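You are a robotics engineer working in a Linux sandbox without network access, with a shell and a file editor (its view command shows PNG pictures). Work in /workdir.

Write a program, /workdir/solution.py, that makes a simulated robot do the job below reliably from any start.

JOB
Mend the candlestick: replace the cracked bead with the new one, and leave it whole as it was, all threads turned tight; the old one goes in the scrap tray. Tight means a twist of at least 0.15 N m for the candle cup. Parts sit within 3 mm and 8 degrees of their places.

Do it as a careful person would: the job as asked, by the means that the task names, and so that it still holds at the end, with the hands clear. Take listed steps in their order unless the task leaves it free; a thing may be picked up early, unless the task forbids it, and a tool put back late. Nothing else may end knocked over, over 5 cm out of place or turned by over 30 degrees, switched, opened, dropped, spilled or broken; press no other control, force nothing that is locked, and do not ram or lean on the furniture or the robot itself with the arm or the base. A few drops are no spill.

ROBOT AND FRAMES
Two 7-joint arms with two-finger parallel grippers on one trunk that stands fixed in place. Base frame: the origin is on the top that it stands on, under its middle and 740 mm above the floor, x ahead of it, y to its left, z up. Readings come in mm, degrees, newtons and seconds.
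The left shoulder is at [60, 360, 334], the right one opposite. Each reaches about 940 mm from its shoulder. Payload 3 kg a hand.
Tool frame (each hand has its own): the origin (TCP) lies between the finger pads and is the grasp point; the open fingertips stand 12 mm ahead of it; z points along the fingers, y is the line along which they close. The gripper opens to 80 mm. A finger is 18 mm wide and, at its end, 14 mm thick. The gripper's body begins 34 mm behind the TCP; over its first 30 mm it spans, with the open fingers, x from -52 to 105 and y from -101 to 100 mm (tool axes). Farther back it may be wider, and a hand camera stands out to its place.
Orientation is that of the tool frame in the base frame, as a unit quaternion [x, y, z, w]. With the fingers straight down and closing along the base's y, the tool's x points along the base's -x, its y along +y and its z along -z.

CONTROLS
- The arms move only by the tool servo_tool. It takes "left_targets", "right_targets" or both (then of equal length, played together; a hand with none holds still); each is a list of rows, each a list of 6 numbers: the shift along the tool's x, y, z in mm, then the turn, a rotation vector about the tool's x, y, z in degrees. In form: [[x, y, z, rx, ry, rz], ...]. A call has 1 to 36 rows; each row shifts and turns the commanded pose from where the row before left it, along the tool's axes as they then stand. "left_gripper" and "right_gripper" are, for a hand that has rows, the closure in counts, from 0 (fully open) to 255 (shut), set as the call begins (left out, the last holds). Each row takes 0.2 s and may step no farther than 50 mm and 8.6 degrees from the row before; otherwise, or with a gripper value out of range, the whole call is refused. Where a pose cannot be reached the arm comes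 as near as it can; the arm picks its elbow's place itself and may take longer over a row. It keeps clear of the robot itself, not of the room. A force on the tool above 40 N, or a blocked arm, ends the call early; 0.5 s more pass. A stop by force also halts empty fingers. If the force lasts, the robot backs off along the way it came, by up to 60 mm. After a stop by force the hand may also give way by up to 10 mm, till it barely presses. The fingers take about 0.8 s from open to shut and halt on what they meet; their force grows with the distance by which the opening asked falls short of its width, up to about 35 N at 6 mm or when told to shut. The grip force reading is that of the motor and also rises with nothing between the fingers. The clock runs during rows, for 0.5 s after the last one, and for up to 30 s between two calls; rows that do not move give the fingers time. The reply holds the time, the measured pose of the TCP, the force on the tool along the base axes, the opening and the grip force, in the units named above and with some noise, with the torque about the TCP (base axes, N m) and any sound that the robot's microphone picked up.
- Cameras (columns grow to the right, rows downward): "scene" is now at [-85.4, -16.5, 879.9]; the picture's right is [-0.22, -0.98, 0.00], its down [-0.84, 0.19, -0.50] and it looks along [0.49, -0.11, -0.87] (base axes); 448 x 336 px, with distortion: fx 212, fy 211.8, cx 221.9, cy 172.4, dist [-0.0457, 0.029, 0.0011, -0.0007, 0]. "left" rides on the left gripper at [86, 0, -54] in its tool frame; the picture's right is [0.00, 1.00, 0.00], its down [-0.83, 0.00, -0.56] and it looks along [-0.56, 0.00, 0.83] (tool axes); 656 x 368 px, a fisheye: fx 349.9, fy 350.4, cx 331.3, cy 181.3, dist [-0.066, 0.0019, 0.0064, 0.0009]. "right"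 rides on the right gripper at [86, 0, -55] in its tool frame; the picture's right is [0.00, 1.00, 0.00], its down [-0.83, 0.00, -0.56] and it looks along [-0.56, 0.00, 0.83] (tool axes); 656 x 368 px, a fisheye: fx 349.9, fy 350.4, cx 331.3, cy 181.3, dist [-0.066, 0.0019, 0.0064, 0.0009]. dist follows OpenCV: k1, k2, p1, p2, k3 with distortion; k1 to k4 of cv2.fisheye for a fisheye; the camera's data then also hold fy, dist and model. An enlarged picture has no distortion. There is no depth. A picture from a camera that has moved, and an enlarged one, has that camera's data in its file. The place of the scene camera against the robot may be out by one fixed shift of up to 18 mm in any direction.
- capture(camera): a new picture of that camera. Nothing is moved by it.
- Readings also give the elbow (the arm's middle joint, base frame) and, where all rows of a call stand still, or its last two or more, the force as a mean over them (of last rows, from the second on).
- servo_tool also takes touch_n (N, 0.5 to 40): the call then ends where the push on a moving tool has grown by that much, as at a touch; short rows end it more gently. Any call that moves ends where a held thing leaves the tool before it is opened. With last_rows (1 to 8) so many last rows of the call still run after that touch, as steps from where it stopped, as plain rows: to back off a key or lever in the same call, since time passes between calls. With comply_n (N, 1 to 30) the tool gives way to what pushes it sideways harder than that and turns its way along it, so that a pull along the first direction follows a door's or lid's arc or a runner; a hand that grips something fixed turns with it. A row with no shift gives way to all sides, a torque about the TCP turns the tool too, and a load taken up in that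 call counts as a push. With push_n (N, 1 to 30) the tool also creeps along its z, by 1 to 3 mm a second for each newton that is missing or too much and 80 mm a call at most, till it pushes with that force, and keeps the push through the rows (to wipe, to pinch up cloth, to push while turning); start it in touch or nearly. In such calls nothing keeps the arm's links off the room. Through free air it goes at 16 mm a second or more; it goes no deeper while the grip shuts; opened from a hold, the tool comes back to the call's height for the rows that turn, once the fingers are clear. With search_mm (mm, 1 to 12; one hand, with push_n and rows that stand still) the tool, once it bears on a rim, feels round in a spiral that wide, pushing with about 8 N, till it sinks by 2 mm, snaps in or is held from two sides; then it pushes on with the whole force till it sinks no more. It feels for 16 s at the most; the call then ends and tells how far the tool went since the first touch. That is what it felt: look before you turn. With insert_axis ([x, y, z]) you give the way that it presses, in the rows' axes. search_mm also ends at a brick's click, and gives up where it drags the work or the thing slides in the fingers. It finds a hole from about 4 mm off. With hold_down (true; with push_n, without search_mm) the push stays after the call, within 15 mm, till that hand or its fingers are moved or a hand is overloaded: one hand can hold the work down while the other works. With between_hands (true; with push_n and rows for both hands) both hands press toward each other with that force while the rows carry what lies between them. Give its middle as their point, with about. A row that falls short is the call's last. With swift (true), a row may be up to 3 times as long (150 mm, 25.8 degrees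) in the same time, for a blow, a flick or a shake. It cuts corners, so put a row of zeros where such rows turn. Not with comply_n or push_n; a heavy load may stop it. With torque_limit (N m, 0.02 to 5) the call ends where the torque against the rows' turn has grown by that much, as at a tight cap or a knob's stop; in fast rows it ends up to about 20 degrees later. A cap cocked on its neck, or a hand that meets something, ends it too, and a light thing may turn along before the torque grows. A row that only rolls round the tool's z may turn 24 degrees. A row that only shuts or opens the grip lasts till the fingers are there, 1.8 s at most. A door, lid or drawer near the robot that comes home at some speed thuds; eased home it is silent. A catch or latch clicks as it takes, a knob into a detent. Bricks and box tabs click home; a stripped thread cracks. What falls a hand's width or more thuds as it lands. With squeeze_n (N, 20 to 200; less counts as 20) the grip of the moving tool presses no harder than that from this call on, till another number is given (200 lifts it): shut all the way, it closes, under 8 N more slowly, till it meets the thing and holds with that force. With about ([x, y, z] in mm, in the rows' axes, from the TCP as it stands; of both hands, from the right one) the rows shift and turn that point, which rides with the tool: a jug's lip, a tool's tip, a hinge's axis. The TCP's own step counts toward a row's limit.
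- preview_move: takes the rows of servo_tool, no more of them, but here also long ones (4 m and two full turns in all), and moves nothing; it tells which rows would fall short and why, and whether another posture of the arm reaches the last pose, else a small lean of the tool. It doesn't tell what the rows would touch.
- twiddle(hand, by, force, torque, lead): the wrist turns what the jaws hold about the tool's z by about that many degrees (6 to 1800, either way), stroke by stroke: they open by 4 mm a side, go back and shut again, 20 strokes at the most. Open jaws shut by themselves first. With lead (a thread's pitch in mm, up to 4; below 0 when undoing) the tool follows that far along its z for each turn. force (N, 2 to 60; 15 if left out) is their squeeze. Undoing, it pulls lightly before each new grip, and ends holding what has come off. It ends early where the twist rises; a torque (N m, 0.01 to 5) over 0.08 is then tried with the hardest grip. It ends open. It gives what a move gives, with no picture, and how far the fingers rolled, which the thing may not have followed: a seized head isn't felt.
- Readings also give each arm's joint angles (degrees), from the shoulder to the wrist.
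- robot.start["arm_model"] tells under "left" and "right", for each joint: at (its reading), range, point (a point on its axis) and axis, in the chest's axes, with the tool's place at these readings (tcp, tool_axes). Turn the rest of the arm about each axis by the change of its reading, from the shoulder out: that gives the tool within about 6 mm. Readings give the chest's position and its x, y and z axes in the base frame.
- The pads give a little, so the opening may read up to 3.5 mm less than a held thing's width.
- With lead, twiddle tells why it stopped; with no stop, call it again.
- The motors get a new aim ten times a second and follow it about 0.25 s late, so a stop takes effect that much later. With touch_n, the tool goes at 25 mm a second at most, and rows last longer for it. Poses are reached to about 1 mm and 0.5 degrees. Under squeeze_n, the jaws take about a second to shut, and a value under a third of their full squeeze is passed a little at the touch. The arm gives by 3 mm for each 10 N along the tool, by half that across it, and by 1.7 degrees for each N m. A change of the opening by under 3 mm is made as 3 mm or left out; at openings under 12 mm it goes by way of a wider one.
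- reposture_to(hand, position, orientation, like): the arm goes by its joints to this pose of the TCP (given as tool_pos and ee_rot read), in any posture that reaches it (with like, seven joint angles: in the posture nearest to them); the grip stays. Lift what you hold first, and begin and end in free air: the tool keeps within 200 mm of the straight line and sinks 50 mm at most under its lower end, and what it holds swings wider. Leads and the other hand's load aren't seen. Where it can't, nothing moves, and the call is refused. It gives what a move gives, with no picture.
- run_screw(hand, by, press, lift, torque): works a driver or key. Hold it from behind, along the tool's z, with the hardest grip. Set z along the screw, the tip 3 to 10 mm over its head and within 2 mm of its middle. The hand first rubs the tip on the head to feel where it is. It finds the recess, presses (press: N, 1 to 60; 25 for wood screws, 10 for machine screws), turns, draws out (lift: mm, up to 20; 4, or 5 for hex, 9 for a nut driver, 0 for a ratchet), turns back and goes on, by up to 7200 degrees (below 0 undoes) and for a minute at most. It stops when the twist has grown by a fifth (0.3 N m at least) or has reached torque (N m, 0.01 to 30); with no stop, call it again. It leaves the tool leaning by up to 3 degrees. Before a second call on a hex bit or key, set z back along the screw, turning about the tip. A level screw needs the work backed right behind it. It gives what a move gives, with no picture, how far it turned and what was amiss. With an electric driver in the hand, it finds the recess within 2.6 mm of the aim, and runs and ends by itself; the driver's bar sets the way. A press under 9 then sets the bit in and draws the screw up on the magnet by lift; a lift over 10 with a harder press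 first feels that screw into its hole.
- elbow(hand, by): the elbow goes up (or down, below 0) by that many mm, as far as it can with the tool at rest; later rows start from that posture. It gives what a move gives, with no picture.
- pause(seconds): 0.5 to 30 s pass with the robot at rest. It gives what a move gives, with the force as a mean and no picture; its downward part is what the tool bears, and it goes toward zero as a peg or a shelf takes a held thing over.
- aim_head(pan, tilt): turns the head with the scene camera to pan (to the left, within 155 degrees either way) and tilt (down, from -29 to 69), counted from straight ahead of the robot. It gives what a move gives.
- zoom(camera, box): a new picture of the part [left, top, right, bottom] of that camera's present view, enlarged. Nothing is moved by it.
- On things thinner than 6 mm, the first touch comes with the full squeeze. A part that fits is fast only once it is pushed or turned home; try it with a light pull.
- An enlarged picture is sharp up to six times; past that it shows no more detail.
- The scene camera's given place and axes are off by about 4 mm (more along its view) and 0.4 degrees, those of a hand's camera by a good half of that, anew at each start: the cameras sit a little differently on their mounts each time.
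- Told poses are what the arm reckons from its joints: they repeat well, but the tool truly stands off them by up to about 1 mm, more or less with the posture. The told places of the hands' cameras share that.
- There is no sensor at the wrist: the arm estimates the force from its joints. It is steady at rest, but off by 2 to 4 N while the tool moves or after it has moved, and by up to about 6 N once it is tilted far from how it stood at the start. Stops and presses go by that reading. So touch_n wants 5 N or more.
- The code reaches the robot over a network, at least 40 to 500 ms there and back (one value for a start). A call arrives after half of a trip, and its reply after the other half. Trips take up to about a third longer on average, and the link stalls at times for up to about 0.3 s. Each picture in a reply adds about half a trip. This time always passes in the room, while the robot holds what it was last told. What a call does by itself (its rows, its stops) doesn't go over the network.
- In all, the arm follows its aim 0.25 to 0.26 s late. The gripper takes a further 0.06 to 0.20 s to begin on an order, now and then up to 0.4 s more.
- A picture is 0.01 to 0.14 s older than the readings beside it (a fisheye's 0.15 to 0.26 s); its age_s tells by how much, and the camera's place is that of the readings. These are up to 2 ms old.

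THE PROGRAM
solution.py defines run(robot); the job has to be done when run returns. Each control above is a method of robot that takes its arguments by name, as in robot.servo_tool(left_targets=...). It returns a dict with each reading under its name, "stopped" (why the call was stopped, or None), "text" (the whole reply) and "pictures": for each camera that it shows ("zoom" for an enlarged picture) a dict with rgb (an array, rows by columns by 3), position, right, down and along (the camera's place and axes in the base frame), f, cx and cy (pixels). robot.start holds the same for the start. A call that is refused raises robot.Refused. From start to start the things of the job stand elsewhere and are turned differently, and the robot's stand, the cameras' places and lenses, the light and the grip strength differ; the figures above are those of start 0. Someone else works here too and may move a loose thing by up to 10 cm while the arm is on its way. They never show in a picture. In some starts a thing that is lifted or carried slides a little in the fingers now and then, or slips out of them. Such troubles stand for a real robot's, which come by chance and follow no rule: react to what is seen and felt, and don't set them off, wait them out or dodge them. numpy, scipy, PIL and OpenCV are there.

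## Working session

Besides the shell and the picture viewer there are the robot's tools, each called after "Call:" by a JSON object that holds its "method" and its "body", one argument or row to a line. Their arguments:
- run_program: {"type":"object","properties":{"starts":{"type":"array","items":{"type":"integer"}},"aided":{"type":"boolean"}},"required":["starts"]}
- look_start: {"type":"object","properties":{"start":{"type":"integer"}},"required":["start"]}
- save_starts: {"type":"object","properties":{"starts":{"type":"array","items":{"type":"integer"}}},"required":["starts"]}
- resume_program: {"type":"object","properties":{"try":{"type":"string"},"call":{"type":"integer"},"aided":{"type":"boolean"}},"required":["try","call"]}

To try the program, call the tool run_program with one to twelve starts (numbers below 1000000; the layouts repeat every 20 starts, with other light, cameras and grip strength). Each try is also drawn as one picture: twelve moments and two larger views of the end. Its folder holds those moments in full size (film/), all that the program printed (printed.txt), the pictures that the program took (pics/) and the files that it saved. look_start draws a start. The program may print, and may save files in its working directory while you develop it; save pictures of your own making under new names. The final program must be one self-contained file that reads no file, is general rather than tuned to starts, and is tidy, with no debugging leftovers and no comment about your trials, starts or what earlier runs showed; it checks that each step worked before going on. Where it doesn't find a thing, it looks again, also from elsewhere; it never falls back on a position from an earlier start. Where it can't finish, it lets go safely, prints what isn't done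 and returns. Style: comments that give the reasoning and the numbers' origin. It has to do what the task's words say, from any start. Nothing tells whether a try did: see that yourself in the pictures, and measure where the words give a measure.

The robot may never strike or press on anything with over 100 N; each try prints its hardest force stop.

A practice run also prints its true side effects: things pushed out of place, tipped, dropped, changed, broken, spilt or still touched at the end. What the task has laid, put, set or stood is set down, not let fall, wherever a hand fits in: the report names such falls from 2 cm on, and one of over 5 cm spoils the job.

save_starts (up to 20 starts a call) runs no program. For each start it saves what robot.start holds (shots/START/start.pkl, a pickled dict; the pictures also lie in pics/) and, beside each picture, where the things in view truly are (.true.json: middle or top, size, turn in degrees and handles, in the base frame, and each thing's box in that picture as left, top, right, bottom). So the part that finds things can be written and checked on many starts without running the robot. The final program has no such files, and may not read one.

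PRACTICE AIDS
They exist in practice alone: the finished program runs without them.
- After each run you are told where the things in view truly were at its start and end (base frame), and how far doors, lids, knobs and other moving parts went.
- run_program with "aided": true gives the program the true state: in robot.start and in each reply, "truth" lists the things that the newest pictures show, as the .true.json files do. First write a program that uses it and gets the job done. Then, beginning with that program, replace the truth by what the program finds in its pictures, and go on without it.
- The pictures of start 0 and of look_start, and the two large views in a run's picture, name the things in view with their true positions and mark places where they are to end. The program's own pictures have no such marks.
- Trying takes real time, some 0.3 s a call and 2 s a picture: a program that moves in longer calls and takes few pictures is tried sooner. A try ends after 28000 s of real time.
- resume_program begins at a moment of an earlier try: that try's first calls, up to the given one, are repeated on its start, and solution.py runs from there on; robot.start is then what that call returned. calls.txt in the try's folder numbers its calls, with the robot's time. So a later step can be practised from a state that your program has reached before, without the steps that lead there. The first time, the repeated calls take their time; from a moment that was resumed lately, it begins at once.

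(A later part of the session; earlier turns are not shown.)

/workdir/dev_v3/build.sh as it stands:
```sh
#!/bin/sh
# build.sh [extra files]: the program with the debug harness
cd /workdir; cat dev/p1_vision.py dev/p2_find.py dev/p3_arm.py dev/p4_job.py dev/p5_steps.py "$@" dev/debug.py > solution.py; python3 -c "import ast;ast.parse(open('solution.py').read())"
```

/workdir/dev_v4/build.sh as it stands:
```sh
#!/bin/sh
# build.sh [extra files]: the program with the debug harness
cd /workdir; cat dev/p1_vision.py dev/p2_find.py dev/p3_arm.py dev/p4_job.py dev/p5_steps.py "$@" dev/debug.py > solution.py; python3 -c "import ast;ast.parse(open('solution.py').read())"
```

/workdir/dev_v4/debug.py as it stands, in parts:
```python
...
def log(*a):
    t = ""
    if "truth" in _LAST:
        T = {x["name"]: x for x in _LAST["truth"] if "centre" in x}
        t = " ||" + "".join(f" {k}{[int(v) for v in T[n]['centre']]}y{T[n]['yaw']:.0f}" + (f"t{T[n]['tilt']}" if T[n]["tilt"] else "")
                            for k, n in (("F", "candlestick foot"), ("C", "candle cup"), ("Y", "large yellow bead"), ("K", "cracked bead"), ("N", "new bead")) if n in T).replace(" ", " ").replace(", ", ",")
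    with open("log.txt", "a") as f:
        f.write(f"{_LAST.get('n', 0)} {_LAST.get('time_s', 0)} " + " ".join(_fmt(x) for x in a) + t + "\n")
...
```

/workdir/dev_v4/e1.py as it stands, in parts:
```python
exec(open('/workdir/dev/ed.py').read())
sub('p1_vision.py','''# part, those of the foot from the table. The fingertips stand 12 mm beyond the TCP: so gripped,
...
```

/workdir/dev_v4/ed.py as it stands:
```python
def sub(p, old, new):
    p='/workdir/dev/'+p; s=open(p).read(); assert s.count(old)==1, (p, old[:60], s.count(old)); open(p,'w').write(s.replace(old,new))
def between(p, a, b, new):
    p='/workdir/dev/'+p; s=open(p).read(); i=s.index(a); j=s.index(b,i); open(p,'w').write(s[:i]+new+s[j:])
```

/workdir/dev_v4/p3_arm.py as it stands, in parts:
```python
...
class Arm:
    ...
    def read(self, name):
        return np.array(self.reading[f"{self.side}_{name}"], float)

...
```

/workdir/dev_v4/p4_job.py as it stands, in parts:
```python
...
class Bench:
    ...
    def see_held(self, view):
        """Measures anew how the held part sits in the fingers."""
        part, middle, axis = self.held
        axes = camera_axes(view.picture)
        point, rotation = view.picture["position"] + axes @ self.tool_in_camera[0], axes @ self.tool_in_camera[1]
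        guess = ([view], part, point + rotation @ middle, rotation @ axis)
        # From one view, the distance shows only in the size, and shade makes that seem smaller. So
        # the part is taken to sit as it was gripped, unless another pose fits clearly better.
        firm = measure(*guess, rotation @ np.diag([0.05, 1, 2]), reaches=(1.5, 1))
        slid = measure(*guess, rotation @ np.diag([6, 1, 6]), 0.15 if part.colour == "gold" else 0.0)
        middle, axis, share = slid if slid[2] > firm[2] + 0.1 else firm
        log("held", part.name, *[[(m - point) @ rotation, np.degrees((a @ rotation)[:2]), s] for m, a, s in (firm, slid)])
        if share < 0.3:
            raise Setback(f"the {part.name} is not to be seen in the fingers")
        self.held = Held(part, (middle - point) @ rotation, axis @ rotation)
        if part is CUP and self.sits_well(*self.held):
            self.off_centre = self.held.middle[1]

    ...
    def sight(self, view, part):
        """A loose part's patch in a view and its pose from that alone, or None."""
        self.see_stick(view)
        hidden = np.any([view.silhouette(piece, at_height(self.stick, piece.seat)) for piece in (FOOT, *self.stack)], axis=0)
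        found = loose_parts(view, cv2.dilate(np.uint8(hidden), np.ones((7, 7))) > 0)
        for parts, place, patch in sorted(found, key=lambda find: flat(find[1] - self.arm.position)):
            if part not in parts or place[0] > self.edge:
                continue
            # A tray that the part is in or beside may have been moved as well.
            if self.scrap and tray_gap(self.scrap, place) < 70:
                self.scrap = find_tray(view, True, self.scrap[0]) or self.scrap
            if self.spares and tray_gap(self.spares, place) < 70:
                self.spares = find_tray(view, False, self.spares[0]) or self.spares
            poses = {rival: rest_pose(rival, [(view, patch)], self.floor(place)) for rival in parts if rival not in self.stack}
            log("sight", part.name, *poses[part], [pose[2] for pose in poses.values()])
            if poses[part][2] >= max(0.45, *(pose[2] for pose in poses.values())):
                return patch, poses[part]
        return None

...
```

View /tmp/s1.png

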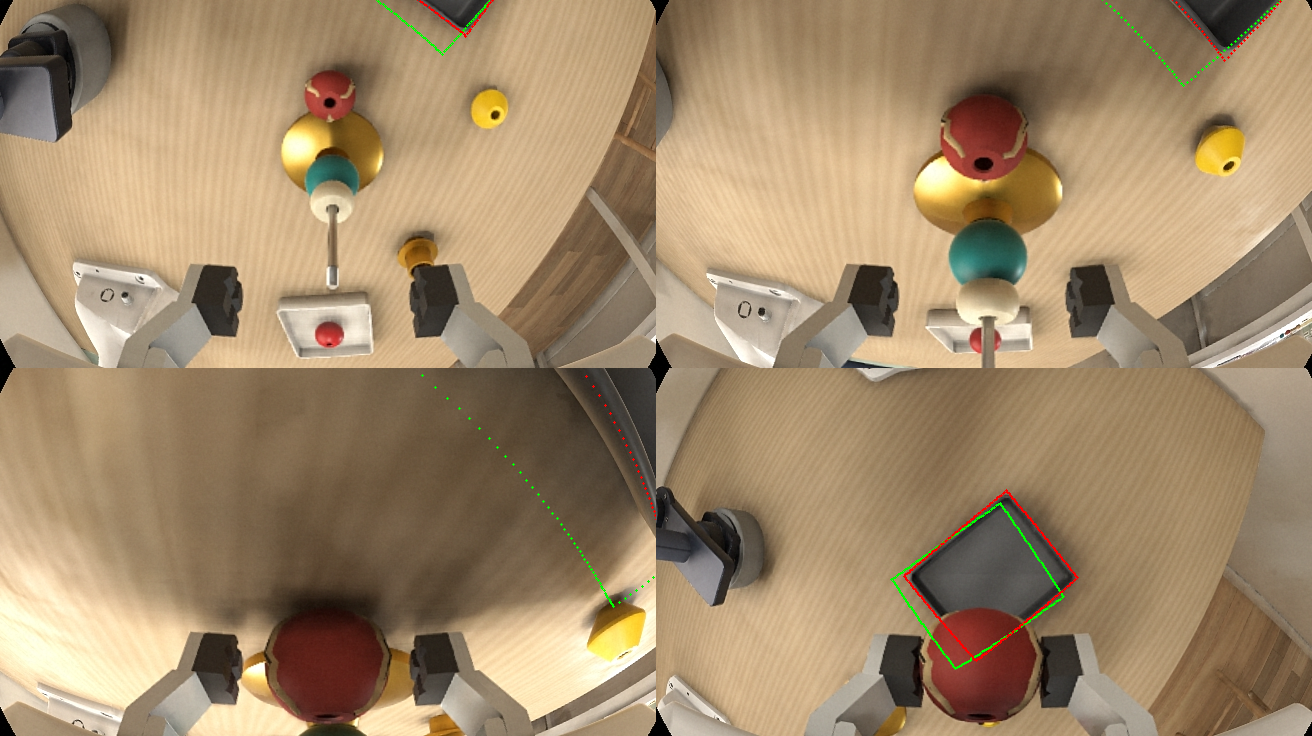

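```bash
cd /workdir; cat > dev/t_h.py <<'E'
import glob,re,sys,numpy as np
for f in sorted(sum([glob.glob(f'/workdir/runs/{p}_*/log.txt') for p in sys.argv[1:]],[])):
    for l in open(f):
        if ' held ' in l and '[[' in l:
            a=l.split('||')[0]; name=a.split(' held ')[1].split(' [')[0]
            v=np.array(re.findall(r'-?\d+\.\d+',a.split(name)[1]),float)
            if len(v)==12:
                fm,sl=v[:6],v[6:]; d=np.linalg.norm(fm[:3]-sl[:3])
                if (sl[5]>fm[5]+.1 and (d>3.5 or name!='cracked bead')) or max(fm[5],sl[5])<.5: print(f.split('/')[-2],a[:130],round(d,1))
E
python3 dev/t_h.py 016 017 018
```

```text
016_start17 174 254.4 held cracked bead [[-0.40 -0.01 3.22] [43.83 -0.19] 0.53] [[-3.00 0.21 6.04] [43.83 -0.19] 0.79]  3.8
016_start19 215 268.3 held yellow bead [[0.41 -0.14 0.95] [-0.00 0.00] 0.00] [[0.41 -0.14 0.95] [-0.00 0.00] 0.00]  0.0
016_start19 221 274.1 held yellow bead [[0.41 -0.14 0.95] [-0.00 -0.00] 0.00] [[3.87 -0.60 1.26] [0.29 -0.16] 0.02]  3.5
016_start19 228 283.5 held yellow bead [[0.41 -0.14 0.95] [-0.00 0.01] 0.00] [[-3.10 -0.20 -3.97] [-1.74 -2.35] 0.01]  6.0
016_start19 235 293.2 held yellow bead [[0.41 -0.14 0.95] [-0.00 -0.00] 0.00] [[0.41 -0.14 0.95] [-0.00 -0.00] 0.00]  0.0
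016_start19 242 302.6 held yellow bead [[0.41 -0.14 0.95] [0.00 -0.00] 0.00] [[-0.43 -0.01 0.84] [0.02 -0.09] 0.01]  0.9
016_start19 249 311.9 held yellow bead [[0.41 -0.05 0.67] [-0.00 0.01] 0.02] [[-7.93 -0.74 -6.53] [-3.06 -0.31] 0.82]  11.0
016_start19 259 328.0 held yellow bead [[-7.93 -0.75 -6.53] [-3.05 -0.31] 0.00] [[-7.93 -0.75 -6.53] [-3.05 -0.31] 0.00]  0.0
016_start19 266 338.0 held yellow bead [[-7.93 -0.75 -6.53] [-3.05 -0.31] 0.00] [[-7.93 -0.75 -6.53] [-3.05 -0.31] 0.00]  0.0
016_start19 273 350.7 held yellow bead [[-7.93 -0.74 -6.53] [-3.06 -0.31] 0.00] [[-7.93 -0.74 -6.53] [-3.06 -0.31] 0.00]  0.0
016_start19 280 362.4 held yellow bead [[-7.93 -0.83 -6.34] [-3.06 -0.32] 0.04] [[-11.07 -1.21 -11.13] [15.00 -4.79] 0.29]  5.7
016_start19 287 373.8 held yellow bead [[-7.93 -0.73 -6.57] [-3.06 -0.31] 0.03] [[-5.50 -0.93 -4.33] [-2.34 -1.80] 0.03]  3.3
016_start19 294 383.9 held yellow bead [[-7.93 -0.73 -6.49] [-3.05 -0.30] 0.01] [[2.85 0.33 -4.59] [-3.05 0.76] 0.05]  11.0
016_start19 301 396.6 held yellow bead [[-7.93 -0.74 -6.53] [-3.05 -0.31] 0.00] [[-7.93 -0.74 -6.53] [-3.05 -0.31] 0.00]  0.0
016_start19 308 406.4 held yellow bead [[-7.93 -0.74 -6.53] [-3.06 -0.31] 0.00] [[-4.63 -0.41 -2.61] [-3.34 -1.81] 0.02]  5.1
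016_start19 315 420.3 held yellow bead [[-7.93 -0.74 -6.53] [-3.06 -0.31] 0.00] [[-7.93 -0.74 -6.53] [-3.06 -0.31] 0.00]  0.0
016_start19 322 430.4 held yellow bead [[-7.93 -0.72 -6.61] [-3.06 -0.30] 0.03] [[-6.44 -0.83 -4.83] [-2.31 -1.69] 0.03]  2.3
016_start19 329 441.8 held yellow bead [[-7.93 -0.76 -6.47] [-3.06 -0.30] 0.04] [[-11.18 -1.83 -10.09] [16.68 -4.96] 0.45]  5.0
016_start19 339 463.2 held yellow bead [[-11.18 -1.39 -10.14] [16.68 -4.96] 0.06] [[-7.22 -0.92 -13.70] [13.19 -2.65] 0.22]  5.3
016_start19 346 473.0 held yellow bead [[-11.18 -1.83 -10.09] [16.68 -4.95] 0.00] [[-3.31 -2.15 6.58] [14.52 -4.27] 0.18]  18.4
016_start19 353 486.9 held yellow bead [[-11.18 -1.83 -10.09] [16.68 -4.95] 0.00] [[-11.18 -1.83 -10.09] [16.68 -4.95] 0.00]  0.0
016_start19 360 498.1 held yellow bead [[-11.18 -1.83 -10.09] [16.68 -4.96] 0.00] [[-11.18 -1.83 -10.09] [16.68 -4.96] 0.00]  0.0
016_start19 363 499.6 held yellow bead [[-11.18 -1.83 -10.09] [16.68 -4.96] 0.00] [[-11.18 -1.83 -10.09] [16.68 -4.96] 0.00]  0.0
016_start5 150 176.5 held yellow bead [[-0.52 -0.46 0.35] [-0.45 -0.09] 0.69] [[-2.64 -0.42 2.27] [-0.53 0.13] 0.80]  2.9
016_start6 201 251.0 held new bead [[-0.53 -0.16 6.56] [-0.12 -0.11] 0.63] [[1.83 -0.49 4.23] [-0.12 -0.11] 0.91]  3.3
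016_start6 284 345.1 held cup [[0.09 0.33 7.39] [50.60 18.28] 0.68] [[0.12 0.67 6.85] [50.50 20.95] 0.98]  0.6
017_start23 190 248.5 held new bead [[-0.04 0.09 6.64] [-0.16 0.21] 0.40] [[4.33 0.39 4.47] [-0.16 0.21] 0.88]  4.9
017_start35 127 194.2 held cup [[-0.01 -0.04 11.01] [-0.22 -0.07] 0.61] [[-1.53 -0.05 11.85] [0.98 -0.05] 0.72]  1.7
017_start37 171 202.9 held cracked bead [[-0.62 0.21 1.44] [43.92 0.24] 0.62] [[-3.74 0.32 4.46] [43.92 0.24] 0.85]  4.3
018_start41 200 298.6 held cracked bead [[-0.09 -0.08 5.35] [-14.93 0.06] 0.46] [[-9.90 -0.40 16.06] [-14.93 0.06] 0.70]  14.5
```

```bash
cd /workdir; for s in 42 43 45 47 48 52 55 56 57; do echo "=== $s"; grep "SETBACK\|STAGED\|not seen\|!!\| both \|felt" runs/018_start$s/log.txt | sed 's/||.*//' | cut -c1-150 | uniq -f2 | grep -v "heard: thud" | head -14; tail -1 runs/018_start$s/log.txt | cut -d' ' -f1,2; done
```

```text
=== 42
195 264.7 STAGED DROP new bead [342.10 -233.80 98.10] 
195 264.7 SETBACK Setback('the new bead slipped from the fingers') 
270 355.4 !! servo_tool [stopped in row 3 (left hand): the held thing left the tool; the commanded pose is now the measured one] [29.50 1.90 19.10 156
271 356.7 STAGED DROP cup [321.10 59.70 112.50] 
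271 356.7 SETBACK Setback('the cup slipped from the fingers') 
283 371.8 both [[321.64 64.87 19.05] [0.00 0.00 1.00] 0.96] 
435 570.2 !! elbow [left hand out of reach, approached as far as the arm can: row 1] [15.10 -15.50 35.20 142.50 -5.90 81.10 -24.50] 
441 574.7
=== 43
143 194.3 STAGED DROP yellow bead [283.90 -75.30 195.10] 
143 194.3 SETBACK Setback('the yellow bead slipped from the fingers') 
164 221.4 STAGED DROP cracked bead [230.20 -49.60 111.80] 
164 221.4 SETBACK Setback('the cracked bead slipped from the fingers') 
261 349.2 STAGED DROP cup [360.30 -9.80 113.30] 
261 349.2 SETBACK Setback('the cup slipped from the fingers') 
423 564.6 !! elbow [left hand out of reach, approached as far as the arm can: row 1] [-17.30 -18.70 45.10 142.50 -2.90 81.20 -27.60] 
429 569.5
=== 45
124 157.9 STAGED DROP cup [281.10 -28.50 195.20] 
124 157.9 SETBACK Setback('the cup slipped from the fingers') 
148 183.4 STAGED DROP yellow bead [281.40 -142.00 194.90] 
148 183.4 SETBACK Setback('the yellow bead slipped from the fingers') 
169 208.2 STAGED DROP cracked bead [222.00 -87.00 170.10] 
169 208.2 SETBACK Setback('the cracked bead slipped from the fingers') 
217 267.0 STAGED DROP new bead [321.90 -327.30 97.50] 
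217 267.0 SETBACK Setback('the new bead slipped from the fingers') 
275 334.8 felt [2.64 -2.60 122.52] 
455 549.4
=== 47
144 197.6 STAGED DROP yellow bead [311.50 -113.80 194.20] 
144 197.6 SETBACK Setback('the yellow bead slipped from the fingers') 
152 205.8 not seen yellow bead [287.99 -96.66 195.00] 
155 208.8 not seen yellow bead [287.99 -96.66 260.00] 
161 217.1 not seen yellow bead [200.00 -60.00 260.00] 
164 220.7 not seen yellow bead [400.00 -200.00 260.00] 
167 227.4 not seen yellow bead [400.00 150.00 260.00] 
170 231.8 not seen yellow bead [200.00 -60.00 260.00] 
173 235.4 not seen yellow bead [400.00 -200.00 260.00] 
176 238.8 not seen yellow bead [400.00 150.00 260.00] 
178 240.6
=== 48
197 245.5 STAGED DROP new bead [351.70 -316.90 74.20] 
197 245.5 SETBACK Setback('the new bead slipped from the fingers') 
239 291.8 SETBACK Setback('the yellow bead is not where it lay') 
260 315.4 STAGED DROP yellow bead [425.60 -166.80 67.20] 
260 315.4 SETBACK Setback('the yellow bead slipped from the fingers') 
311 368.8 STAGED DROP cup [289.60 -0.80 84.70] 
311 368.8 SETBACK Setback('the cup slipped from the fingers') 
493 569.9
=== 52
19 21.7 !! elbow [left hand out of reach, approached as far as the arm can: row 1] [47.20 16.30 26.90 120.90 -9.90 45.10 -173.50] 
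109 159.0 STAGED DROP cup [272.30 -173.70 195.50] 
109 159.0 SETBACK Setback('the cup slipped from the fingers') 
117 169.6 not seen cup [272.30 -173.60 195.00] 
120 172.3 not seen cup [272.30 -173.60 260.00] 
126 180.2 not seen cup [200.00 -60.00 260.00] 
129 183.3 not seen cup [400.00 -200.00 260.00] 
132 189.6 not seen cup [400.00 150.00 260.00] 
135 193.5 not seen cup [200.00 -60.00 260.00] 
138 196.7 not seen cup [400.00 -200.00 260.00] 
141 200.2 not seen cup [400.00 150.00 260.00] 
143 201.6
=== 55
124 155.3 STAGED DROP cup [289.90 50.00 194.20] 
124 155.3 SETBACK Setback('the cup slipped from the fingers') 
170 206.5 STAGED DROP cracked bead [338.80 -32.20 195.40] 
170 206.5 SETBACK Setback('the cracked bead slipped from the fingers') 
178 214.5 not seen cracked bead [336.18 -32.11 195.00] 
181 216.7 not seen cracked bead [336.18 -32.11 260.00] 
187 224.7 not seen cracked bead [200.00 -60.00 260.00] 
190 227.3 not seen cracked bead [400.00 -200.00 260.00] 
193 233.1 not seen cracked bead [400.00 150.00 260.00] 
196 236.6 not seen cracked bead [200.00 -60.00 260.00] 
199 239.2 not seen cracked bead [400.00 -200.00 260.00] 
202 242.4 not seen cracked bead [400.00 150.00 260.00] 
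204 243.4
=== 56
187 269.7 STAGED DROP new bead [329.40 -274.80 121.70] 
187 269.7 SETBACK Setback('the new bead slipped from the fingers') 
415 560.9
=== 57
22 25.8 !! elbow [left hand out of reach, approached as far as the arm can: row 1] [48.90 20.70 26.70 114.80 -12.10 47.10 -172.00] 
174 255.9 STAGED DROP cracked bead [222.20 -219.50 195.10] 
174 255.9 SETBACK Setback('the cracked bead slipped from the fingers') 
223 327.1 SETBACK Setback('the new bead is not where it lay') 
229 338.8 !! elbow [left hand out of reach, approached as far as the arm can: row 1] [64.40 19.00 11.00 114.80 -4.80 46.70 -86.30] 
290 420.9 both [[258.38 -91.04 18.97] [0.00 0.00 1.00] 0.95] 
446 637.9
```

```bash
cd /workdir; grep " held new\| thread" runs/017_start23/log.txt | cut -c1-250 | head -4; cat > /tmp/e.py <<'E'
exec(open('/workdir/dev/ed.py').read())
sub('p4_job.py','''        # the part is taken to sit as it was gripped, unless another pose fits clearly better.
''','''        # the part is taken to sit as it was gripped, unless a pose within the pads' 9 mm fits clearly better.
''')
sub('p4_job.py','''slid if slid[2] > firm[2] + 0.1 else firm''','''slid if slid[2] > firm[2] + 0.1 and np.linalg.norm(slid[0] - firm[0]) < 9 else firm''')
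sub('p4_job.py','place[0] > self.edge:','place[0] > self.edge + 20:')
E
python3 /tmp/e.py; sh dev/build.sh
```

```text
190 248.5 held new bead [[-0.04 0.09 6.64] [-0.16 0.21] 0.40] [[4.33 0.39 4.47] [-0.16 0.21] 0.88] || F[229,-48,70]y119 C[339,30,19]y115 Y[350,-110,12]y128 K[294,273,20]y136 N[226,-45,190]y103t1
193 250.4 held new bead [[4.33 0.42 4.49] [-0.16 0.20] 0.86] [[4.33 0.42 4.50] [-0.16 0.20] 0.86] || F[229,-48,70]y119 C[339,30,19]y115 Y[350,-110,12]y128 K[294,273,20]y136 N[228,-49,162]y103t1
197 258.9 thread [1.14 0.05 103.78] 103.01 None || F[229,-48,70]y119 C[339,30,19]y115 Y[350,-110,12]y128 K[294,273,20]y136 N[230,-48,103]y103t1
223 288.8 thread [1.10 -0.38 118.73] 118.00 stopped in row 16 (left hand): the force on the tool changed by as muc || F[229,-48,70]y119 C[339,30,19]y115 Y[229,-49,118]y119t1 K[294,273,20]y136 N[230,-48,90]y105
```

Call:
{"method": "run_program", "body": {
  "starts": [50,40,104,105,106,112],
  "aided": true
}}

```text
start 50: the program ran to its end; ended at 727 s after 480 calls; force stops 0; side effects: none; picture: runs/020_start50/film.png
truly, at the start (base frame, mm): candlestick foot middle [193.0, -4.0, 70.0], turned 77.0 degrees; large teal bead middle [193.0, -4.0, 41.0], turned 77.0 degrees; new bead middle [309.0, -300.0, 20.0], turned 98.0 degrees; candle cup middle [193.0, -4.0, 149.0], turned 77.0 degrees; cracked bead middle [193.0, -4.0, 90.0], turned 77.0 degrees; scrap top [333.0, 180.0, 4.0], turned 65.0 degrees; scrap tray middle [333.0, 180.0, 11.0], turned 65.0 degrees; spares tray middle [309.0, -300.0, 11.0], turned 98.0 degrees
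truly, at the end (base frame, mm): candlestick foot middle [195.0, -3.0, 70.0], turned 73.0 degrees; large teal bead middle [195.0, -3.0, 41.0], turned 73.0 degrees; large cream bead middle [195.0, -4.0, 66.0], turned 72.0 degrees; new bead middle [194.0, -4.0, 90.0], turned 93.0 degrees; large yellow bead middle [194.0, -3.0, 118.0], turned 66.0 degrees; candle cup middle [195.0, -3.0, 149.0], turned 29.0 degrees; cracked bead middle [333.0, 180.0, 20.0], turned 79.0 degrees; scrap top [333.0, 180.0, 4.0], turned 65.0 degrees; scrap tray middle [333.0, 180.0, 11.0], turned 65.0 degrees; spares tray middle [311.0, -309.0, 11.0], turned 98.0 degrees
Setback: the new bead is not where it lay
Setback: stopped in row 16 (left hand): the force on the tool changed by as much as was asked; the commanded pose now lies on the row's line, as far along as the tool got
Setback: stopped in row 16 (left hand): the force on the tool changed by as much as was asked; the commanded pose now lies on the row's line, as far along as the tool got
Setback: stopped in row 15 (left hand): the force on the tool changed by as much as was asked; the commanded pose now lies on the row's line, as far along as the tool got
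Setback: stopped in row 16 (left hand): the force on the tool changed by as much as was asked; the commanded pose now lies on the row's line, as far along as the tool got
Setback: stopped in row 16 (left hand): the force on the tool changed by as much as was asked; the commanded pose now lies on the row's line, as far along as the tool got
Setback: stopped in row 16 (left hand): the force on the tool changed by as much as was asked; the commanded pose now lies on the row's line, as far along as the tool got
The candlestick is mended.
cpu 9.5

start 40: the program ran to its end; ended at 447 s after 400 calls; force stops 1, the hardest at 40 N; side effects: none; picture: runs/020_start40/film.png
truly, at the start (base frame, mm): candlestick foot middle [407.0, -84.0, 70.0], turned 126.0 degrees; large teal bead middle [407.0, -84.0, 41.0], turned 126.0 degrees; large cream bead middle [407.0, -84.0, 66.0], turned 126.0 degrees; new bead middle [300.0, -305.0, 20.0], turned 119.0 degrees; large yellow bead middle [407.0, -84.0, 118.0], turned 126.0 degrees; candle cup middle [407.0, -84.0, 149.0], turned 126.0 degrees; cracked bead middle [407.0, -84.0, 90.0], turned 126.0 degrees; scrap top [413.0, 116.0, 4.0], turned 129.0 degrees; spares tray middle [300.0, -305.0, 11.0], turned 119.0 degrees; scrap tray middle [413.0, 116.0, 11.0], turned 129.0 degrees
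truly, at the end (base frame, mm): candlestick foot middle [403.0, -85.0, 70.0], turned 126.0 degrees; large teal bead middle [403.0, -85.0, 41.0], turned 125.0 degrees; large cream bead middle [403.0, -85.0, 66.0], turned 125.0 degrees; new bead middle [403.0, -85.0, 90.0], turned 131.0 degrees; large yellow bead middle [403.0, -85.0, 118.0], turned 68.0 degrees; candle cup middle [403.0, -85.0, 149.0], turned 54.0 degrees; cracked bead middle [422.0, 117.0, 20.0], turned 168.0 degrees; scrap top [413.0, 116.0, 4.0], turned 129.0 degrees; scrap tray middle [413.0, 116.0, 11.0], turned 129.0 degrees; spares tray middle [300.0, -305.0, 11.0], turned 119.0 degrees
Setback: stopped in row 1 (left hand): the force on the tool passed its limit at 40 N (the readings are from after the stop); the commanded pose is now the measured one
The candlestick is mended.
cpu 6.4

start 104: the program ran to its end; ended at 495 s after 412 calls; force stops 0; side effects: none; picture: runs/020_start104/film.png
truly, at the start (base frame, mm): candlestick foot middle [282.0, -28.0, 70.0], turned 87.0 degrees; large teal bead middle [282.0, -28.0, 41.0], turned 87.0 degrees; large cream bead middle [282.0, -28.0, 66.0], turned 87.0 degrees; new bead middle [256.0, -348.0, 20.0], turned 68.0 degrees; large yellow bead middle [282.0, -28.0, 118.0], turned 87.0 degrees; candle cup middle [282.0, -28.0, 149.0], turned 87.0 degrees; cracked bead middle [282.0, -28.0, 90.0], turned 87.0 degrees; scrap top [225.0, 179.0, 4.0], turned 91.0 degrees
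truly, at the end (base frame, mm): candlestick foot middle [287.0, -28.0, 70.0], turned 83.0 degrees; large teal bead middle [288.0, -28.0, 41.0], turned 83.0 degrees; large cream bead middle [288.0, -28.0, 66.0], turned 82.0 degrees; new bead middle [287.0, -28.0, 90.0], turned 77.0 degrees; large yellow bead middle [287.0, -28.0, 118.0], turned 93.0 degrees; candle cup middle [287.0, -28.0, 149.0], turned 40.0 degrees; cracked bead middle [229.0, 177.0, 20.0], turned 34.0 degrees; scrap top [225.0, 179.0, 4.0], turned 91.0 degrees; scrap tray middle [225.0, 179.0, 11.0], turned 91.0 degrees
Setback: the cup is not on the rod
The candlestick is mended.
cpu 6.5

start 105: the program ran to its end; ended at 597 s after 421 calls; force stops 1, the hardest at 40 N; side effects: none; picture: runs/020_start105/film.png
truly, at the start (base frame, mm): candlestick foot middle [224.0, -85.0, 70.0], turned 90.0 degrees; large teal bead middle [224.0, -85.0, 41.0], turned 90.0 degrees; large cream bead middle [224.0, -85.0, 66.0], turned 90.0 degrees; new bead middle [322.0, -327.0, 20.0], turned 82.0 degrees; large yellow bead middle [224.0, -85.0, 118.0], turned 90.0 degrees; candle cup middle [224.0, -85.0, 149.0], turned 90.0 degrees; cracked bead middle [224.0, -85.0, 90.0], turned 90.0 degrees; scrap top [361.0, 142.0, 4.0], turned 102.0 degrees; spares tray middle [322.0, -327.0, 11.0], turned 82.0 degrees; scrap tray middle [361.0, 142.0, 11.0], turned 102.0 degrees
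truly, at the end (base frame, mm): candlestick foot middle [220.0, -83.0, 70.0], turned 82.0 degrees; large teal bead middle [220.0, -83.0, 41.0], turned 82.0 degrees; large cream bead middle [220.0, -83.0, 66.0], turned 82.0 degrees; new bead middle [220.0, -84.0, 90.0], turned 61.0 degrees; large yellow bead middle [220.0, -84.0, 118.0], turned 75.0 degrees; candle cup middle [220.0, -83.0, 149.0], turned 69.0 degrees; cracked bead middle [368.0, 151.0, 20.0], turned 109.0 degrees; scrap top [362.0, 142.0, 4.0], turned 102.0 degrees; scrap tray middle [362.0, 142.0, 11.0], turned 102.0 degrees
Setback: stopped in row 1 (left hand): the force on the tool passed its limit at 40 N (the readings are from after the stop); the commanded pose is now the measured one
The candlestick is mended.
cpu 6.4

start 106: the program ran to its end; ended at 494 s after 443 calls; force stops 2, the hardest at 43 N; side effects: none; picture: runs/020_start106/film.png
truly, at the start (base frame, mm): candlestick foot middle [209.0, -52.0, 70.0], turned 115.0 degrees; large teal bead middle [209.0, -52.0, 41.0], turned 115.0 degrees; large cream bead middle [209.0, -52.0, 66.0], turned 115.0 degrees; new bead middle [237.0, -235.0, 20.0], turned 108.0 degrees; candle cup middle [209.0, -52.0, 149.0], turned 115.0 degrees; cracked bead middle [209.0, -52.0, 90.0], turned 115.0 degrees; scrap top [230.0, 224.0, 4.0], turned 58.0 degrees; spares tray middle [237.0, -235.0, 11.0], turned 108.0 degrees; scrap tray middle [230.0, 224.0, 11.0], turned 58.0 degrees
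truly, at the end (base frame, mm): candlestick foot middle [204.0, -56.0, 70.0], turned 105.0 degrees; large teal bead middle [204.0, -56.0, 41.0], turned 104.0 degrees; large cream bead middle [204.0, -56.0, 66.0], turned 104.0 degrees; new bead middle [204.0, -56.0, 90.0], turned 98.0 degrees; large yellow bead middle [204.0, -56.0, 118.0], turned 98.0 degrees; candle cup middle [204.0, -56.0, 149.0], turned 135.0 degrees; cracked bead middle [230.0, 222.0, 20.0], turned 73.0 degrees; scrap top [230.0, 224.0, 4.0], turned 58.0 degrees; scrap tray middle [230.0, 224.0, 11.0], turned 58.0 degrees; spares tray middle [237.0, -235.0, 11.0], turned 108.0 degrees
Setback: stopped in row 1 (left hand): the force on the tool passed its limit at 43 N (the readings are from after the stop); the commanded pose is now the measured one
Setback: stopped in row 1 (left hand): the force on the tool passed its limit at 40 N (the readings are from after the stop); the commanded pose is now the measured one
The candlestick is mended.
cpu 7.1

start 112: the program ran to its end; ended at 537 s after 399 calls; force stops 0; side effects: none; picture: runs/020_start112/film.png
truly, at the start (base frame, mm): candlestick foot middle [225.0, -190.0, 70.0], turned 54.0 degrees; large teal bead middle [225.0, -190.0, 41.0], turned 54.0 degrees; large cream bead middle [225.0, -190.0, 66.0], turned 54.0 degrees; new bead middle [288.0, -355.0, 20.0], turned 114.0 degrees; large yellow bead middle [225.0, -190.0, 118.0], turned 54.0 degrees; candle cup middle [225.0, -190.0, 149.0], turned 54.0 degrees; cracked bead middle [225.0, -190.0, 90.0], turned 54.0 degrees; scrap top [306.0, 132.0, 4.0], turned 96.0 degrees; spares tray middle [288.0, -355.0, 11.0], turned 114.0 degrees
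truly, at the end (base frame, mm): candlestick foot middle [223.0, -186.0, 70.0], turned 55.0 degrees; large teal bead middle [223.0, -187.0, 41.0], turned 55.0 degrees; large cream bead middle [223.0, -187.0, 66.0], turned 54.0 degrees; new bead middle [222.0, -186.0, 90.0], turned 109.0 degrees; large yellow bead middle [223.0, -187.0, 118.0], turned 53.0 degrees; candle cup middle [223.0, -186.0, 149.0], turned -58.0 degrees; cracked bead middle [303.0, 132.0, 20.0], turned 42.0 degrees; scrap top [306.0, 132.0, 4.0], turned 96.0 degrees; scrap tray middle [306.0, 132.0, 11.0], turned 96.0 degrees
The candlestick is mended.
cpu 6.2
```

```bash
cd /workdir; for s in 40 105 106; do echo "=== $s"; grep -v "veto\| plan " runs/020_start$s/log.txt | grep -B5 -A3 SETBACK | sed 's/||.*//' | cut -c1-170; done; echo == 104;  grep -v "veto\| plan " runs/020_start104/log.txt | grep -B4 -A4 SETBACK | cut -c1-200
```

```text
=== 40
347 403.4 step 72.29 0.02 0.00 [-3.20 6.30 28.60] [403.20 -85.40 160.70] 
348 404.2 step 66.04 0.08 0.05 [-4.60 5.10 26.70] [403.20 -85.40 160.70] 
349 404.9 step 59.83 0.10 0.02 [-2.40 5.60 25.70] [403.30 -85.70 160.90] 
350 405.7 step 54.21 0.03 0.01 [-3.00 0.40 25.70] [403.30 -85.60 160.70] 
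351 406.9 !! servo_tool [stopped in row 1 (left hand): the force on the tool passed its limit at 40 N (the readings are from after the stop); the commanded pose is now th
351 406.9 SETBACK Setback('stopped in row 1 (left hand): the force on the tool passed its limit at 40 N (the readings are from after the stop); the commanded pose is now 
357 413.7 on_rod cup [-0.01 0.03 148.94] 0.75 
360 414.9 on_rod cup [0.02 -0.00 148.86] 0.76 
365 418.4 on_rod cup [-0.04 0.04 149.17] 0.84 
=== 105
321 475.3 clasp 27.30 
323 479.7 stroke 270 [0.60 2.40 9.40] 0.04 
327 487.3 on_rod cup [-0.01 -0.00 149.45] 0.79 
328 489.3 clasp 27.30 
330 491.8 !! servo_tool [stopped in row 1 (left hand): the force on the tool passed its limit at 40 N (the readings are from after the stop); the commanded pose is now th
330 491.8 SETBACK Setback('stopped in row 1 (left hand): the force on the tool passed its limit at 40 N (the readings are from after the stop); the commanded pose is now 
336 500.5 on_rod cup [0.11 0.12 149.60] 0.75 
339 502.6 on_rod cup [0.09 0.10 149.55] 0.76 
344 508.0 on_rod cup [-0.01 -0.01 149.44] 0.80 
=== 106
371 427.0 step -53.73 0.14 0.05 [-5.10 10.40 33.40] [204.20 -54.90 159.30] 
372 427.7 step -59.62 0.02 0.03 [-3.50 7.00 25.60] [204.00 -54.50 159.20] 
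373 428.5 step -65.64 -0.08 -0.01 [-5.60 11.00 33.30] [204.30 -54.90 159.30] 
374 429.4 step -71.84 -0.02 -0.01 [-2.60 6.10 22.70] [203.90 -54.40 159.10] 
375 430.4 !! servo_tool [stopped in row 1 (left hand): the force on the tool passed its limit at 43 N (the readings are from after the stop); the commanded pose is now th
375 430.4 SETBACK Setback('stopped in row 1 (left hand): the force on the tool passed its limit at 43 N (the readings are from after the stop); the commanded pose is now 
381 437.8 on_rod cup [-0.02 -0.11 149.41] 0.72 
384 439.0 on_rod cup [-0.01 -0.09 149.39] 0.74 
389 444.1 on_rod cup [0.01 -0.07 148.99] 0.80 
393 449.0 clasp 27.00 
394 450.0 !! servo_tool [stopped in row 1 (left hand): the force on the tool passed its limit at 40 N (the readings are from after the stop); the commanded pose is now th
394 450.0 SETBACK Setback('stopped in row 1 (left hand): the force on the tool passed its limit at 40 N (the readings are from after the stop); the commanded pose is now 
400 457.0 on_rod cup [0.01 -0.01 149.16] 0.75 
403 458.3 on_rod cup [0.01 -0.02 149.14] 0.75 
408 461.9 on_rod cup [-0.00 -0.06 149.01] 0.80 
== 104
376 459.6 step -83.40 0.20 0.18 [-4.90 4.10 27.40] [286.40 -28.50 159.00] || F[287,-28,70]y85 C[287,-28,149]y48 Y[287,-28,118]y96 K[229,177,20]y34 N[287,-28,90]y79
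377 460.4 step -89.02 0.18 0.23 [-4.80 4.60 28.80] [286.40 -28.50 159.00] || F[287,-28,70]y85 C[287,-28,149]y42 Y[287,-28,118]y95 K[229,177,20]y34 N[287,-28,90]y79
378 461.3 eased [-2.70 3.20 4.70] || F[287,-28,70]y84 C[287,-28,149]y42 Y[287,-27,118]y95 K[229,177,20]y34 N[287,-27,90]y78
380 463.0 on_rod cup [-0.01 0.01 147.72] 0.30 || F[287,-28,70]y84 C[287,-28,149]y42 Y[287,-27,118]y95 K[229,177,20]y34 N[287,-27,90]y78
380 463.0 SETBACK Setback('the cup is not on the rod') || F[287,-28,70]y84 C[287,-28,149]y42 Y[287,-27,118]y95 K[229,177,20]y34 N[287,-27,90]y78
386 470.4 on_rod cup [-0.01 0.03 148.78] 0.79 || F[287,-28,70]y84 C[287,-28,149]y42 Y[287,-27,118]y95 K[229,177,20]y34 N[287,-27,90]y78
389 472.0 on_rod cup [0.03 0.03 148.98] 0.78 || F[287,-28,70]y84 C[287,-28,149]y42 Y[287,-27,118]y95 K[229,177,20]y34 N[287,-27,90]y78
394 477.0 on_rod cup [-0.10 0.11 148.91] 0.79 || F[287,-28,70]y84 C[287,-28,149]y42 Y[287,-27,118]y95 K[229,177,20]y34 N[287,-27,90]y78
398 482.3 clasp 26.80 || F[287,-28,70]y84 C[287,-28,149]y42 Y[287,-27,118]y95 K[229,177,20]y34 N[287,-27,90]y78
```

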